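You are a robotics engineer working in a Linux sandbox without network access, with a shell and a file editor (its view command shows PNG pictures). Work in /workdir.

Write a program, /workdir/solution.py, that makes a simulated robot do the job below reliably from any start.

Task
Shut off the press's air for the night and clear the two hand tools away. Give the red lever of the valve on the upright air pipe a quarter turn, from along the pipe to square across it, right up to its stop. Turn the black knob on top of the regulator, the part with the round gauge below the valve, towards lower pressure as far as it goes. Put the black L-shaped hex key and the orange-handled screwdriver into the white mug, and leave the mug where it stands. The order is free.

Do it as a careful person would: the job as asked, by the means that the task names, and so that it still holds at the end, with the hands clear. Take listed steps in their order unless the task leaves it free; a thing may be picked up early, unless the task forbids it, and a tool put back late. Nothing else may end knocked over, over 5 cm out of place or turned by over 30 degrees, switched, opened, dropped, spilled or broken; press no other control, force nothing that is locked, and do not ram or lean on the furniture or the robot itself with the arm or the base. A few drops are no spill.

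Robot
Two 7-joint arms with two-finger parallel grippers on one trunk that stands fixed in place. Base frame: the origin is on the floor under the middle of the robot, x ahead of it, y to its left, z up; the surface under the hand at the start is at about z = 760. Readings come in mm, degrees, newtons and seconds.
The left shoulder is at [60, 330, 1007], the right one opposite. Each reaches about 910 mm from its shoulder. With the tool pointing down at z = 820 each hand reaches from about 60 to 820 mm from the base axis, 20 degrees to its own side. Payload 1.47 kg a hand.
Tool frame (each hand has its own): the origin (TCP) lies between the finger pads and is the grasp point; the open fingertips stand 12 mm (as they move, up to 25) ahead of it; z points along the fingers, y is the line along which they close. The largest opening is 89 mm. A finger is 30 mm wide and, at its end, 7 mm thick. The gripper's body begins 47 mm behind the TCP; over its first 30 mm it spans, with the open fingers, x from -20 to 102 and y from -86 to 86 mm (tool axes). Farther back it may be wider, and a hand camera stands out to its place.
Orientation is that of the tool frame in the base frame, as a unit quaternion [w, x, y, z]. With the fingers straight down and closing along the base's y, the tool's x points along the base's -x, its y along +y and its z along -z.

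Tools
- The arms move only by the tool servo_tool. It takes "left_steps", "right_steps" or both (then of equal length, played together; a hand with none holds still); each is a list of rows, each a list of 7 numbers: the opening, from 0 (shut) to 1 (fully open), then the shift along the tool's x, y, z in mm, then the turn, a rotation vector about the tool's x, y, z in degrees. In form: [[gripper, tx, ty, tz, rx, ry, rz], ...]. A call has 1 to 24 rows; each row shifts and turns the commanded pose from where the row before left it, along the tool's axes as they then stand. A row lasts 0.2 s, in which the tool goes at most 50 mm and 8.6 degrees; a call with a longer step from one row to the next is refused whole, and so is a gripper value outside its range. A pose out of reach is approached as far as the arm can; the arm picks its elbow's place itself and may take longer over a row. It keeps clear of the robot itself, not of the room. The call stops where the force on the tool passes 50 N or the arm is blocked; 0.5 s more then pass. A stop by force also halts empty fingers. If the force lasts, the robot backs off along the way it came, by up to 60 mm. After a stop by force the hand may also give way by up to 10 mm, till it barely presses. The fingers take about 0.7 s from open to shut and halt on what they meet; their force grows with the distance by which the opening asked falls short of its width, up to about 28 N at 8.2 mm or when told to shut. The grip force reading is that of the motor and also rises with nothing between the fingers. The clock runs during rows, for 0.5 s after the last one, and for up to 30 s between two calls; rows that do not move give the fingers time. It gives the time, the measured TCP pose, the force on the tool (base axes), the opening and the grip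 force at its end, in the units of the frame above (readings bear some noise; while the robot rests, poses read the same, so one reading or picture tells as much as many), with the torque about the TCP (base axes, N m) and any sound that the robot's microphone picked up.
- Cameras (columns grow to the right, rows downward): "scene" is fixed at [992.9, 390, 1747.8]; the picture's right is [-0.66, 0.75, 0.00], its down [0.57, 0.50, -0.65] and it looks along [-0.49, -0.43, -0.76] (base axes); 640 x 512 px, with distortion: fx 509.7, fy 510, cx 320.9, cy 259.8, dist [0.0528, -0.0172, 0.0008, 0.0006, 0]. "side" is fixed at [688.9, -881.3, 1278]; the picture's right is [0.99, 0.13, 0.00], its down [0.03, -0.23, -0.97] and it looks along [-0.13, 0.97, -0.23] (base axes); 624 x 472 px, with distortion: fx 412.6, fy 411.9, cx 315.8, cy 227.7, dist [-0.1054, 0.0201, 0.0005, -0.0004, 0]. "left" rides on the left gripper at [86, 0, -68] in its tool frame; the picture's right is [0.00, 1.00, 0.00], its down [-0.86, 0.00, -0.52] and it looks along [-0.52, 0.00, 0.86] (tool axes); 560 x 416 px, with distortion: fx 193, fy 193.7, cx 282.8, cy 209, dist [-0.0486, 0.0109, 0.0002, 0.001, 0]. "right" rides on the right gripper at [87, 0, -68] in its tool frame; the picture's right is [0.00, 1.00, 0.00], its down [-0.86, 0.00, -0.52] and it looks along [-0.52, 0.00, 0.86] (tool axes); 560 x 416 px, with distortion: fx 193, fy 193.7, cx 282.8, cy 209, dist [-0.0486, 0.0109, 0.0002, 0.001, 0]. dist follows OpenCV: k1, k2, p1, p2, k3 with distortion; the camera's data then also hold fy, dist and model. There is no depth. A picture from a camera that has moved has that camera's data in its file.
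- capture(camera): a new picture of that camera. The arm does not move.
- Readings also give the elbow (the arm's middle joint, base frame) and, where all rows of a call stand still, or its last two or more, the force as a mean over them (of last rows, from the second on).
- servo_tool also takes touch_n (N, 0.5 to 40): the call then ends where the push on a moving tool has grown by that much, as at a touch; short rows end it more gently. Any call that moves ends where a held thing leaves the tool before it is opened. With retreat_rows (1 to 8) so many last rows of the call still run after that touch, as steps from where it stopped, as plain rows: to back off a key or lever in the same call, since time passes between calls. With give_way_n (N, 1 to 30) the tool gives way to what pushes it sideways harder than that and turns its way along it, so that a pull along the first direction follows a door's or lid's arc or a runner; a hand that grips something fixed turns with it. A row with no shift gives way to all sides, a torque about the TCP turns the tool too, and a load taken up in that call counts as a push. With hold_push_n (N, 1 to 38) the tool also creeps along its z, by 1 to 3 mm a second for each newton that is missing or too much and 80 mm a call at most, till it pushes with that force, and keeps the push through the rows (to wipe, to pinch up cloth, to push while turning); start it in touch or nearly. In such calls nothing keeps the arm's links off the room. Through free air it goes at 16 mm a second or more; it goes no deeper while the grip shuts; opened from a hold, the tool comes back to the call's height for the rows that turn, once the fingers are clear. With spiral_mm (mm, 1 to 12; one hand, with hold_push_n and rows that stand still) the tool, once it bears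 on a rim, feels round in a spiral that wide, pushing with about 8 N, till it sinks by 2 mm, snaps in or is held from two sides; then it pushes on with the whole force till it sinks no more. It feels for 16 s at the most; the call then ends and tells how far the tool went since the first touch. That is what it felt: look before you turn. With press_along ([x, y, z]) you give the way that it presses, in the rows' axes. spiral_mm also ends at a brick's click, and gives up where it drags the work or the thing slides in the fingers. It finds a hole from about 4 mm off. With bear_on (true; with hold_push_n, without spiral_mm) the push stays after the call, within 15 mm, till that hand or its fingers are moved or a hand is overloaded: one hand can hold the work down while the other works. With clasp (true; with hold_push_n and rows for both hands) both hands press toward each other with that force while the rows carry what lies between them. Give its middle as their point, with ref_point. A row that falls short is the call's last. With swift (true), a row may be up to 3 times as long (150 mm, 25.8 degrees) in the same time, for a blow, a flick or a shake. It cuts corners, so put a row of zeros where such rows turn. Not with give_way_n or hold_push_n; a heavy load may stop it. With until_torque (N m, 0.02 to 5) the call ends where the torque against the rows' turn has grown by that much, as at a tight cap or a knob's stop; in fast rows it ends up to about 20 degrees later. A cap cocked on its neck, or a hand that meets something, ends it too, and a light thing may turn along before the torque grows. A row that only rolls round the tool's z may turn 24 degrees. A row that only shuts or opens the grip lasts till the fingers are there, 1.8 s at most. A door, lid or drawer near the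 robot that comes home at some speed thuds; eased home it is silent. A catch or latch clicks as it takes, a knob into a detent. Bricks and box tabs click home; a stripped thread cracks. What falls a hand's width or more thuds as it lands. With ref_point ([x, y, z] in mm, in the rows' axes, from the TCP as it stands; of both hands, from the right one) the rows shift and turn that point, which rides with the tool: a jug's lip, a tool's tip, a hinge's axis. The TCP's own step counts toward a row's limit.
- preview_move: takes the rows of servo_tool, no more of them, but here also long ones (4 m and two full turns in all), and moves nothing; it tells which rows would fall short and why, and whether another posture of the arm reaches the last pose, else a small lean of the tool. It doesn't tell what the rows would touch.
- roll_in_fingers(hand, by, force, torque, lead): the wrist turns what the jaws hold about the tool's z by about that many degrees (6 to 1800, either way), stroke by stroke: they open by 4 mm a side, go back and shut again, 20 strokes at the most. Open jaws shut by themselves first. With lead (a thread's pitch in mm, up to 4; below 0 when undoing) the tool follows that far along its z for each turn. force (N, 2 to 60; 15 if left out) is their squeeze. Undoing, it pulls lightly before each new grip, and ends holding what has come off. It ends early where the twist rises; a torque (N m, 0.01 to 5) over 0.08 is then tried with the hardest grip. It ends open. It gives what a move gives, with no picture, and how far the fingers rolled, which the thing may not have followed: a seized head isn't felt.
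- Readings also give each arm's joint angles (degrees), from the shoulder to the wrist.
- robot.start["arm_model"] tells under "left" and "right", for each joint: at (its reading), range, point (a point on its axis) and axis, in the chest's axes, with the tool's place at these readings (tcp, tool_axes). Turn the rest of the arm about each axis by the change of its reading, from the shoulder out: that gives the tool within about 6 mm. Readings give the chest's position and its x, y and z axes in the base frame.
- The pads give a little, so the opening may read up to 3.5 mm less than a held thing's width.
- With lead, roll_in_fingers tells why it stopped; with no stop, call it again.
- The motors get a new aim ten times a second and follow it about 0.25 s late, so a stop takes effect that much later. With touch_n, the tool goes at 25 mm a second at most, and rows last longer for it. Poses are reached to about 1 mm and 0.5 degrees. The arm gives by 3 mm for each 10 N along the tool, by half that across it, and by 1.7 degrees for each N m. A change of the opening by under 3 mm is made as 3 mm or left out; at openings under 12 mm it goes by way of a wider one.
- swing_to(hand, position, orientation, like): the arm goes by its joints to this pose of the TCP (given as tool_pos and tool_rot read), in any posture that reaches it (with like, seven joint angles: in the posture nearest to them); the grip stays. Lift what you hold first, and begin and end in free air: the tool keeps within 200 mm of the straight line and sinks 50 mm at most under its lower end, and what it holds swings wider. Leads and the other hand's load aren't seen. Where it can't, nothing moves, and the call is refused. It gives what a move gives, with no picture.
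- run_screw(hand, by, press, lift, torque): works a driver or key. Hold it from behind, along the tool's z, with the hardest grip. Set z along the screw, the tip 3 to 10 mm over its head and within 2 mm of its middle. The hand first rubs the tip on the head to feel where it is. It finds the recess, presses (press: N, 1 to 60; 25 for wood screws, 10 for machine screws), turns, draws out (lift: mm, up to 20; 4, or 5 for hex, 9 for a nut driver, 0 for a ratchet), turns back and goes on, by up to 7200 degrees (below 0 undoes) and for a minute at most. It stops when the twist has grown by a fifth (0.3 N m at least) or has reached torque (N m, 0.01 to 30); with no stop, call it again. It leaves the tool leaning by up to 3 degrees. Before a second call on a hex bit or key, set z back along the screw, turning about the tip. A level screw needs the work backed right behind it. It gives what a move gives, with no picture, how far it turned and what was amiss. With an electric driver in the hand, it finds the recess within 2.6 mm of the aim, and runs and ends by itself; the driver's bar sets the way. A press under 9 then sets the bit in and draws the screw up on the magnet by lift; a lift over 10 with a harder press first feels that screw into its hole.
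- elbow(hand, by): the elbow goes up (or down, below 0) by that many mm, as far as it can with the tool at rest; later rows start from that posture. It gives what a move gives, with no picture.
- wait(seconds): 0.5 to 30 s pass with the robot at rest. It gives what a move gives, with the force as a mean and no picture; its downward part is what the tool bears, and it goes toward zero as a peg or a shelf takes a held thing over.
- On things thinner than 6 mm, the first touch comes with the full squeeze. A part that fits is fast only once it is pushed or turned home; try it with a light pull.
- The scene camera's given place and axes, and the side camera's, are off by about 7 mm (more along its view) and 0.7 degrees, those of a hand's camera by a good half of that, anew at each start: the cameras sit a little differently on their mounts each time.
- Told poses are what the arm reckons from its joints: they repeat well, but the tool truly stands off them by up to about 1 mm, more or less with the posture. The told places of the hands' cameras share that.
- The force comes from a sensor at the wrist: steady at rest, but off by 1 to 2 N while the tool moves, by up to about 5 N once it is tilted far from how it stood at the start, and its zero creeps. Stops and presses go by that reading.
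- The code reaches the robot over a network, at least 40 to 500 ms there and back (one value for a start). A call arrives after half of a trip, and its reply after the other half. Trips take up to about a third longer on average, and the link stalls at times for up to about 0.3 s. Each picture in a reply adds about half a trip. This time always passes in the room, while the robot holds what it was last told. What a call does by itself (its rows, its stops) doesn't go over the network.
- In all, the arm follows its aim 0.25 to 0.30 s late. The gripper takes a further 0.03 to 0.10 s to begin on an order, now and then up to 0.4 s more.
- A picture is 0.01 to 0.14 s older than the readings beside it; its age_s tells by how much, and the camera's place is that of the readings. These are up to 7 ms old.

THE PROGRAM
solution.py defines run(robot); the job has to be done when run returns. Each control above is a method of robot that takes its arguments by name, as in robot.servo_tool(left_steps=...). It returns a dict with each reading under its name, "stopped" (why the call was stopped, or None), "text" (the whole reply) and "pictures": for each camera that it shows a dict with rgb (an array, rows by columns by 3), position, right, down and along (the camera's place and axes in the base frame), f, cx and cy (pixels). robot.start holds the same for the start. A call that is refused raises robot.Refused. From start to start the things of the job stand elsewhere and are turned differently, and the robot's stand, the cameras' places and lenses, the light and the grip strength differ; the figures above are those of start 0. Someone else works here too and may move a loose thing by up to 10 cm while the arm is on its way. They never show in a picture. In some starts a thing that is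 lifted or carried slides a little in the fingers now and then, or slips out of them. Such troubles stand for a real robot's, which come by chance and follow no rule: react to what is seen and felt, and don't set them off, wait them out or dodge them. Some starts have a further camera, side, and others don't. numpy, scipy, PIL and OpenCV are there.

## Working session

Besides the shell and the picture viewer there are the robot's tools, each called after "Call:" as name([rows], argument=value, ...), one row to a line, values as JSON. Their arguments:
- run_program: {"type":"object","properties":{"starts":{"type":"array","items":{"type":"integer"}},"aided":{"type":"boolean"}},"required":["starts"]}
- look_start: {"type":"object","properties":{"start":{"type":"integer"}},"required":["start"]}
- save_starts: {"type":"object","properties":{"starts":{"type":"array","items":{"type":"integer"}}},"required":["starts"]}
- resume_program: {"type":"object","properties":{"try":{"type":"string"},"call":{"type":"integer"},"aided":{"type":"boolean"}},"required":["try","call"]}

Start 0 reads:
time_s: 0.0
left_tool_pos: [282.1, 152.2, 1305.0]
left_tool_rot: [0.0, 0.0, 1.0, 0.0]
left_ft_force: [0.0, 0.0, 0.0]
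left_torque: [0.0, 0.0, 0.0]
left_width: 88.8
left_finger_force: 0.2
left_joint angles: [48.1, -17.7, -5.9, 75.0, -2.1, 122.6, -138.7]
left_elbow: [38.1, 363.1, 1302.0]
right_tool_pos: [308.9, -84.7, 1305.3]
right_tool_rot: [0.001, 0.0, 1.0, 0.001]
right_ft_force: [0.0, 0.0, 0.0]
right_torque: [0.0, 0.0, 0.0]
right_width: 88.8
right_finger_force: 0.0
right_joint angles: [44.3, -5.4, 0.2, 63.2, 0.0, 122.1, -135.5]
right_elbow: [77.1, -313.1, 1304.0]
chest position: [-0.0, 0.1, 1007.0]
chest axes: [[1.0, -0.0002, 0.0], [0.0002, 1.0, 0.0], [0.0, 0.0, 1.0]]
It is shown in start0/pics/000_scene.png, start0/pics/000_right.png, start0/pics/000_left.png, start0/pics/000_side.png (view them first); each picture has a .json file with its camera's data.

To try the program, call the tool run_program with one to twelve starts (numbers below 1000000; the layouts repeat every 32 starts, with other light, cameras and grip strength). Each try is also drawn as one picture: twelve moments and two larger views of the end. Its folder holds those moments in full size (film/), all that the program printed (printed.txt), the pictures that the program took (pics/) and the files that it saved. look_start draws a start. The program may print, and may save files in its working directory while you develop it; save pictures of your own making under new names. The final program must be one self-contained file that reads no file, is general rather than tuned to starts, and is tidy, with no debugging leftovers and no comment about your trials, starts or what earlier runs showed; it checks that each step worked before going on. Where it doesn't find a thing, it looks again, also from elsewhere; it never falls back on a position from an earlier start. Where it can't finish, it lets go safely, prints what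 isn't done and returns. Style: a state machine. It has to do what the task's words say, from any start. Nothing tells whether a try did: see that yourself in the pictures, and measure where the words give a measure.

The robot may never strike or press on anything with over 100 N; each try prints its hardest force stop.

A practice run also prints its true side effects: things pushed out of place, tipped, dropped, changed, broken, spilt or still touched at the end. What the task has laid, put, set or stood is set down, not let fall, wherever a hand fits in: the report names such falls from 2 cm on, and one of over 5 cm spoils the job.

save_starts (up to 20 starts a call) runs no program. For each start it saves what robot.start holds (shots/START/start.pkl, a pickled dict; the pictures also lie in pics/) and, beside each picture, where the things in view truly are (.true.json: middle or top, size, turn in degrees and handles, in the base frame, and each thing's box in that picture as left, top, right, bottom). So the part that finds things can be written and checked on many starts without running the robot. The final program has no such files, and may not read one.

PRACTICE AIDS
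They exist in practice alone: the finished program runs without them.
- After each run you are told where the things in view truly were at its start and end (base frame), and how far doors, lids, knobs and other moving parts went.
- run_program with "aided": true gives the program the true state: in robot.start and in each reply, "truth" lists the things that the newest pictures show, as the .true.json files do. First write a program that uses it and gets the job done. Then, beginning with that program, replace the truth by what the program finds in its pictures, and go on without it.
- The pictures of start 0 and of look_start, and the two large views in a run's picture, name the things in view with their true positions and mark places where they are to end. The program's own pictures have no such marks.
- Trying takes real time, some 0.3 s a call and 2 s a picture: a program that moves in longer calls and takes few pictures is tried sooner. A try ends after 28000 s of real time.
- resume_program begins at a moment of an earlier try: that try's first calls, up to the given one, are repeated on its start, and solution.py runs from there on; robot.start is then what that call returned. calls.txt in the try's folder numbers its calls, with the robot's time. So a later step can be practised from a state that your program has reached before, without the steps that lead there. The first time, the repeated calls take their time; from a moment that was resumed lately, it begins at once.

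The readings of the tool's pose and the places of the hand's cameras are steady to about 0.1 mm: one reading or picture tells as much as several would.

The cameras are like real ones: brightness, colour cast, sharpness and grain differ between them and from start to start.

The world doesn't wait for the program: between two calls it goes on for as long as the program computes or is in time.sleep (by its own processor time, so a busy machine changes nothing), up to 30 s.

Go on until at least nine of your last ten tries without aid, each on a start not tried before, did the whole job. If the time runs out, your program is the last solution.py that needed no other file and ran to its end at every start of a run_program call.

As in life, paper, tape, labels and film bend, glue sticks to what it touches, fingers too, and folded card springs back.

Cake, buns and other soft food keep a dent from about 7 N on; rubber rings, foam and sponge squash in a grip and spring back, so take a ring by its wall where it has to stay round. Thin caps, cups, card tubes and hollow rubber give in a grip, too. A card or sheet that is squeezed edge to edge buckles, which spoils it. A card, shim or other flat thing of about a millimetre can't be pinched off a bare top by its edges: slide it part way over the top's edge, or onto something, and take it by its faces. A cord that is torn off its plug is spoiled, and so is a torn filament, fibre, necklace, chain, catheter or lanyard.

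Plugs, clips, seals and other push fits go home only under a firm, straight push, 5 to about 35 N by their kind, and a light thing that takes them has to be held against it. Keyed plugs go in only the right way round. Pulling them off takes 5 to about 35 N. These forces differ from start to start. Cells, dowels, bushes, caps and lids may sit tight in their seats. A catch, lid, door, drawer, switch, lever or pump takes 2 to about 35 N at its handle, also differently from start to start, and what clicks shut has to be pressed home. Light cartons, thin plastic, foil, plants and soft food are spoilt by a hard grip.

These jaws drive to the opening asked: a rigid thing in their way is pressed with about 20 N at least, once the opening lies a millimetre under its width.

```bash
cd /workdir; ls -laR . | head -50; for f in start0/pics/*.json; do echo $f; cat $f; echo; done; nproc; python3 -V; free -g
```

```text
.:
total 16
drwxr-xr-x  4 agent agent 4096 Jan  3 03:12 .
drwxr-xr-x 22 root  root  4096 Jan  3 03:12 ..
drwxr-xr-x  2 agent agent 4096 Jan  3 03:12 pics
drwxr-xr-x  3 agent agent 4096 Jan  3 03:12 start0

./pics:
total 8
drwxr-xr-x 2 agent agent 4096 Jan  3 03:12 .
drwxr-xr-x 4 agent agent 4096 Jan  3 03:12 ..

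./start0:
total 12
drwxr-xr-x 3 agent agent 4096 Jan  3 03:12 .
drwxr-xr-x 4 agent agent 4096 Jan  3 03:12 ..
drwxr-xr-x 2 agent agent 4096 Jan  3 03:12 pics

./start0/pics:
total 1544
drwxr-xr-x 2 agent agent   4096 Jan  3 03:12 .
drwxr-xr-x 3 agent agent   4096 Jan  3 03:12 ..
-rw-r--r-- 1 agent agent    266 Jan  1  1970 000_left.json
-rw-r--r-- 1 agent agent 316801 Jan  1  1970 000_left.png
-rw-r--r-- 1 agent agent    269 Jan  1  1970 000_right.json
-rw-r--r-- 1 agent agent 338808 Jan  1  1970 000_right.png
-rw-r--r-- 1 agent agent    272 Jan  1  1970 000_scene.json
-rw-r--r-- 1 agent agent 517746 Jan  1  1970 000_scene.png
-rw-r--r-- 1 agent agent    274 Jan  1  1970 000_side.json
-rw-r--r-- 1 agent agent 374778 Jan  1  1970 000_side.png
start0/pics/000_left.json
{"position": [195.9, 151.8, 1373.5], "right": [-0.0006, 1.0, 0.001], "down": [0.8563, 0.0, 0.5165], "along": [0.5165, 0.0012, -0.8563], "f": 193.0, "cx": 282.8, "cy": 209.0, "fy": 193.7, "dist": [-0.0486, 0.0109, 0.0002, 0.001, 0], "model": "radial", "age_s": 0.045}
start0/pics/000_right.json
{"position": [222.7, -83.9, 1373.3], "right": [-0.0018, 1.0, 0.002], "down": [0.8554, 0.0006, 0.5181], "along": [0.5182, 0.0027, -0.8554], "f": 193.0, "cx": 282.8, "cy": 209.0, "fy": 193.7, "dist": [-0.0486, 0.0109, 0.0002, 0.001, 0], "model": "radial", "age_s": 0.043}
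start0/pics/000_scene.json
{"position": [992.9, 390.0, 1747.8], "right": [-0.659, 0.7521, 0.0], "down": [0.5719, 0.5012, -0.6494], "along": [-0.4884, -0.428, -0.7604], "f": 509.7, "cx": 320.9, "cy": 259.8, "fy": 510.0, "dist": [0.0528, -0.0172, 0.0008, 0.0006, 0], "model": "radial", "age_s": 0.027}
start0/pics/000_side.json
{"position": [688.9, -881.3, 1278.0], "right": [0.9916, 0.129, 0.0], "down": [0.0296, -0.2272, -0.9734], "along": [-0.1255, 0.9653, -0.2292], "f": 412.6, "cx": 315.8, "cy": 227.7, "fy": 411.9, "dist": [-0.1054, 0.0201, 0.0005, -0.0004, 0], "model": "radial", "age_s": 0.031}
2
Python 3.13.15
               total        used        free      shared  buff/cache   available
Mem:               3           0           3           0           0           3
Swap:              0           0           0
```

View /workdir/start0/pics/000_scene.png

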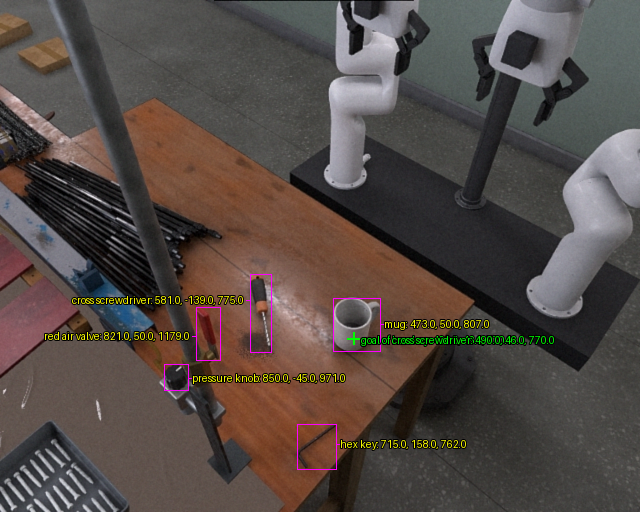

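View /workdir/start0/pics/000_right.png

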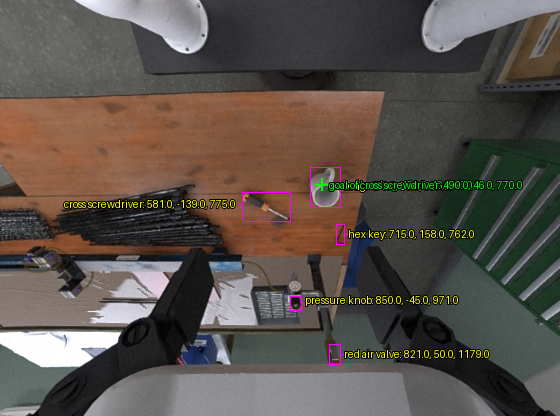

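View /workdir/start0/pics/000_left.png

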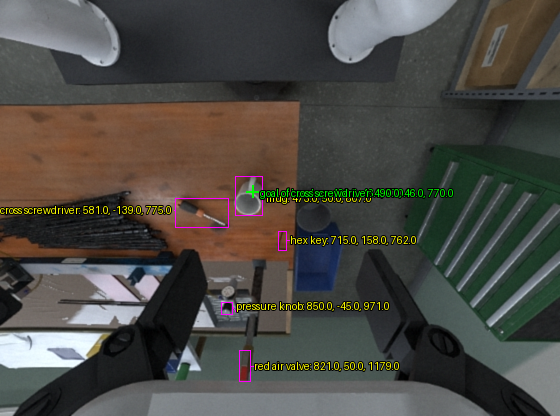

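View /workdir/start0/pics/000_side.png

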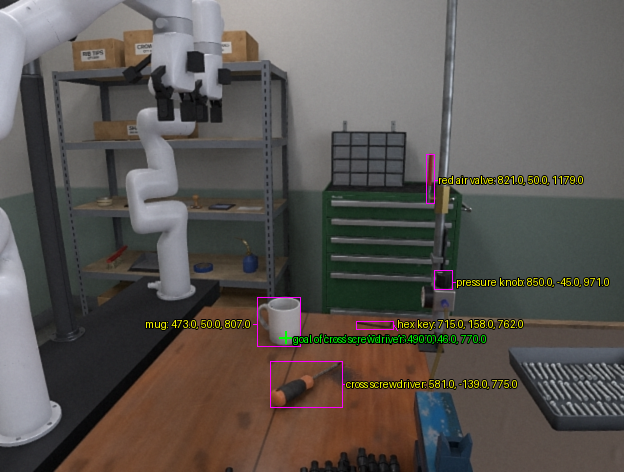

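Call:
save_starts(starts=[0,1,2,3,4,5,6,7,8,9,10,11,12,13,14,15,16,17,18,19])

```text
shots/0: start.pkl, pics/000_scene.true.json, pics/000_right.true.json, pics/000_left.true.json, pics/000_side.true.json
shots/1: start.pkl, pics/000_scene.true.json, pics/000_right.true.json, pics/000_left.true.json, pics/000_side.true.json
shots/2: start.pkl, pics/000_scene.true.json, pics/000_right.true.json, pics/000_left.true.json, pics/000_side.true.json
shots/3: start.pkl, pics/000_scene.true.json, pics/000_right.true.json, pics/000_left.true.json, pics/000_side.true.json
shots/4: start.pkl, pics/000_scene.true.json, pics/000_right.true.json, pics/000_left.true.json, pics/000_side.true.json
shots/5: start.pkl, pics/000_scene.true.json, pics/000_right.true.json, pics/000_left.true.json, pics/000_side.true.json
shots/6: start.pkl, pics/000_scene.true.json, pics/000_right.true.json, pics/000_left.true.json, pics/000_side.true.json
shots/7: start.pkl, pics/000_scene.true.json, pics/000_right.true.json, pics/000_left.true.json, pics/000_side.true.json
shots/8: start.pkl, pics/000_scene.true.json, pics/000_right.true.json, pics/000_left.true.json, pics/000_side.true.json
shots/9: start.pkl, pics/000_scene.true.json, pics/000_right.true.json, pics/000_left.true.json, pics/000_side.true.json
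shots/10: start.pkl, pics/000_scene.true.json, pics/000_right.true.json, pics/000_left.true.json, pics/000_side.true.json
shots/11: start.pkl, pics/000_scene.true.json, pics/000_right.true.json, pics/000_left.true.json, pics/000_side.true.json
shots/12: start.pkl, pics/000_scene.true.json, pics/000_right.true.json, pics/000_left.true.json, pics/000_side.true.json
shots/13: start.pkl, pics/000_scene.true.json, pics/000_right.true.json, pics/000_left.true.json, pics/000_side.true.json
shots/14: start.pkl, pics/000_scene.true.json, pics/000_right.true.json, pics/000_left.true.json, pics/000_side.true.json
shots/15: start.pkl, pics/000_scene.true.json, pics/000_right.true.json, pics/000_left.true.json, pics/000_side.true.json
shots/16: start.pkl, pics/000_scene.true.json, pics/000_right.true.json, pics/000_left.true.json, pics/000_side.true.json
shots/17: start.pkl, pics/000_scene.true.json, pics/000_right.true.json, pics/000_left.true.json, pics/000_side.true.json
shots/18: start.pkl, pics/000_scene.true.json, pics/000_right.true.json, pics/000_left.true.json, pics/000_side.true.json
shots/19: start.pkl, pics/000_scene.true.json, pics/000_right.true.json, pics/000_left.true.json, pics/000_side.true.json
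```

```bash
cd /workdir; ls -R shots/0; cat shots/0/pics/000_scene.true.json; echo; python3 -c "
import pickle,numpy as np
s=pickle.load(open('shots/0/start.pkl','rb'))
for k,v in s.items():
    if k=='pictures':
        for c,p in v.items(): print(c,{a:(b if a!='rgb' else b.shape) for a,b in p.items()})
    else: print(k,repr(v))
"
```

```text
shots/0:
pics
start.pkl

shots/0/pics:
000_left.json
000_left.png
000_left.true.json
000_right.json
000_right.png
000_right.true.json
000_scene.json
000_scene.png
000_scene.true.json
000_side.json
000_side.png
000_side.true.json
{"time_s": 0.0, "things": [{"name": "red air valve", "centre": [821.0, 50.0, 1179.0], "handles": [[821.0, 50.0, 1195.0]], "moves": "turns", "axis": [-1.0, 0.0, 0.0], "pivot": [821.0, 50.0, 1125.0], "now": 0.0, "shut_open": [90.0, 0.0], "box": [196, 307, 220, 360]}, {"name": "pressure knob", "centre": [850.0, -45.0, 971.0], "handles": [[850.0, -45.0, 973.0]], "moves": "turns", "axis": [0.0, 0.0, -1.0], "pivot": [850.0, -45.0, 956.0], "now": 200.0, "shut_open": [0.0, 320.0], "box": [164, 364, 188, 390]}, {"name": "hex key", "centre": [715.0, 158.0, 762.0], "size": [95.0, 36.0, 5.0], "yaw": -12.0, "tilt": 0, "foot_top_z": [760.0, 765.0], "handles": [[703.0, 145.0, 762.0]], "box": [297, 424, 336, 469]}, {"name": "mug", "centre": [473.0, 50.0, 807.0], "size": [116.0, 78.0, 95.0], "yaw": 166.0, "tilt": 0, "foot_top_z": [760.0, 855.0], "handles": [[420.0, 63.0, 815.0]], "box": [333, 298, 380, 351]}, {"name": "cross screwdriver", "centre": [581.0, -139.0, 775.0], "size": [204.0, 34.0, 31.0], "yaw": 55.0, "tilt": 0, "foot_top_z": [760.0, 791.0], "handles": [[549.0, -186.0, 775.0]], "box": [250, 274, 271, 352]}]}
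stopped None
text 'time_s: 0.0\nleft_tool_pos: [282.1, 152.2, 1305.0]\nleft_tool_rot: [0.0, 0.0, 1.0, 0.0]\nleft_ft_force: [0.0, 0.0, 0.0]\nleft_torque: [0.0, 0.0, 0.0]\nleft_width: 88.8\nleft_finger_force: 0.2\nleft_joint angles: [48.1, -17.7, -5.9, 75.0, -2.1, 122.6, -138.7]\nleft_elbow: [38.1, 363.1, 1302.0]\nright_tool_pos: [308.9, -84.7, 1305.3]\nright_tool_rot: [0.001, 0.0, 1.0, 0.001]\nright_ft_force: [0.0, 0.0, 0.0]\nright_torque: [0.0, 0.0, 0.0]\nright_width: 88.8\nright_finger_force: 0.0\nright_joint angles: [44.3, -5.4, 0.2, 63.2, 0.0, 122.1, -135.5]\nright_elbow: [77.1, -313.1, 1304.0]\nchest position: [-0.0, 0.1, 1007.0]\nchest axes: [[1.0, -0.0002, 0.0], [0.0002, 1.0, 0.0], [0.0, 0.0, 1.0]]'
time_s 0.0
left_tool_pos [282.1, 152.2, 1305.0]
left_tool_rot [0.0, 0.0, 1.0, 0.0]
left_ft_force [0.0, 0.0, 0.0]
left_torque [0.0, 0.0, 0.0]
left_width 88.8
left_finger_force 0.2
left_joint angles [48.1, -17.7, -5.9, 75.0, -2.1, 122.6, -138.7]
left_elbow [38.1, 363.1, 1302.0]
right_tool_pos [308.9, -84.7, 1305.3]
right_tool_rot [0.001, 0.0, 1.0, 0.001]
right_ft_force [0.0, 0.0, 0.0]
right_torque [0.0, 0.0, 0.0]
right_width 88.8
right_finger_force 0.0
right_joint angles [44.3, -5.4, 0.2, 63.2, 0.0, 122.1, -135.5]
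right_elbow [77.1, -313.1, 1304.0]
chest position [-0.0, 0.1, 1007.0]
chest axes [[1.0, -0.0002, 0.0], [0.0002, 1.0, 0.0], [0.0, 0.0, 1.0]]
scene {'position': array([ 992.9,  390. , 1747.8]), 'right': array([-0.659 ,  0.7521,  0.    ]), 'down': array([ 0.5719,  0.5012, -0.6494]), 'along': array([-0.4884, -0.428 , -0.7604]), 'f': 509.7, 'cx': 320.9, 'cy': 259.8, 'fy': 510.0, 'dist': array([ 0.0528, -0.0172,  0.0008,  0.0006,  0.    ]), 'model': 'radial', 'age_s': 0.027, 'rgb': (512, 640, 3)}
right {'position': array([ 222.7,  -83.9, 1373.3]), 'right': array([-0.0018,  1.    ,  0.002 ]), 'down': array([8.554e-01, 6.000e-04, 5.181e-01]), 'along': array([ 0.5182,  0.0027, -0.8554]), 'f': 193.0, 'cx': 282.8, 'cy': 209.0, 'fy': 193.7, 'dist': array([-0.0486,  0.0109,  0.0002,  0.001 ,  0.    ]), 'model': 'radial', 'age_s': 0.043, 'rgb': (416, 560, 3)}
left {'position': array([ 195.9,  151.8, 1373.5]), 'right': array([-6.e-04,  1.e+00,  1.e-03]), 'down': array([0.8563, 0.    , 0.5165]), 'along': array([ 0.5165,  0.0012, -0.8563]), 'f': 193.0, 'cx': 282.8, 'cy': 209.0, 'fy': 193.7, 'dist': array([-0.0486,  0.0109,  0.0002,  0.001 ,  0.    ]), 'model': 'radial', 'age_s': 0.045, 'rgb': (416, 560, 3)}
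side {'position': array([ 688.9, -881.3, 1278. ]), 'right': array([0.9916, 0.129 , 0.    ]), 'down': array([ 0.0296, -0.2272, -0.9734]), 'along': array([-0.1255,  0.9653, -0.2292]), 'f': 412.6, 'cx': 315.8, 'cy': 227.7, 'fy': 411.9, 'dist': array([-0.1054,  0.0201,  0.0005, -0.0004,  0.    ]), 'model': 'radial', 'age_s': 0.031, 'rgb': (472, 624, 3)}
arm_model {'left': {'at': [48.14, -17.73, -5.94, 75.0, -2.13, 122.61, -138.69], 'range': [[-175.0, 175.0], [-116.0, 118.0], [-175.0, 175.0], [-3.0, 181.0], [-175.0, 175.0], [-95.0, 178.0], [-175.0, 175.0]], 'point': [[60.0, 330.0, 0.0], [60.0, 330.0, 0.0], [0.5, 396.4, 279.1], [37.7, 363.0, 295.0], [224.9, 202.3, 544.8], [224.9, 202.3, 544.8], [282.0, 152.0, 447.8]], 'axis': [[0.0, 0.0, -1.0], [0.7447, 0.6673, 0.0], [0.2032, -0.2268, -0.9525], [0.675, 0.7371, -0.0315], [-0.6326, 0.5562, -0.539], [0.6604, 0.7509, -0.0002], [0.0, 0.0002, 1.0]], 'slides': [False, False, False, False, False, False, False], 'tcp': [282.0, 152.0, 298.0], 'tool_axes': [[-1.0, 0.0004, 0.0], [0.0004, 1.0, -0.0002], [0.0, -0.0002, -1.0]]}, 'right': {'at': [44.34, -5.41, 0.23, 63.16, -0.01, 122.14, -135.47], 'range': [[-175.0, 175.0], [-116.0, 118.0], [-175.0, 175.0], [-3.0, 181.0], [-175.0, 175.0], [-95.0, 178.0], [-175.0, 175.0]], 'point': [[60.0, -330.0, 0.0], [60.0, -330.0, 0.0], [40.3, -349.3, 291.7], [77.5, -312.6, 296.6], [254.3, -138.2, 544.9], [254.3, -138.2, 544.9], [308.6, -84.8, 448.1]], 'axis': [[0.0, 0.0, 1.0], [-0.699, 0.7152, 0.0], [-0.0674, -0.0658, 0.9956], [-0.7019, 0.7123, -0.0004], [0.6023, 0.5938, 0.5335], [-0.7018, 0.7124, -0.0005], [0.0017, 0.001, -1.0]], 'slides': [False, False, False, False, False, False, False], 'tcp': [308.9, -84.7, 298.3], 'tool_axes': [[-1.0, -0.0007, -0.0017], [-0.0007, 1.0, 0.001], [0.0017, 0.001, -1.0]]}}
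```

Call:
save_starts(starts=[20,21,22,23,24,25,26,27,28,29,30,31])

```text
shots/20: start.pkl, pics/000_scene.true.json, pics/000_right.true.json, pics/000_left.true.json, pics/000_side.true.json
shots/21: start.pkl, pics/000_scene.true.json, pics/000_right.true.json, pics/000_left.true.json, pics/000_side.true.json
shots/22: start.pkl, pics/000_scene.true.json, pics/000_right.true.json, pics/000_left.true.json, pics/000_side.true.json
shots/23: start.pkl, pics/000_scene.true.json, pics/000_right.true.json, pics/000_left.true.json, pics/000_side.true.json
shots/24: start.pkl, pics/000_scene.true.json, pics/000_right.true.json, pics/000_left.true.json, pics/000_side.true.json
shots/25: start.pkl, pics/000_scene.true.json, pics/000_right.true.json, pics/000_left.true.json, pics/000_side.true.json
shots/26: start.pkl, pics/000_scene.true.json, pics/000_right.true.json, pics/000_left.true.json, pics/000_side.true.json
shots/27: start.pkl, pics/000_scene.true.json, pics/000_right.true.json, pics/000_left.true.json, pics/000_side.true.json
shots/28: start.pkl, pics/000_scene.true.json, pics/000_right.true.json, pics/000_left.true.json, pics/000_side.true.json
shots/29: start.pkl, pics/000_scene.true.json, pics/000_right.true.json, pics/000_left.true.json, pics/000_side.true.json
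shots/30: start.pkl, pics/000_scene.true.json, pics/000_right.true.json, pics/000_left.true.json, pics/000_side.true.json
shots/31: start.pkl, pics/000_scene.true.json, pics/000_right.true.json, pics/000_left.true.json, pics/000_side.true.json
```

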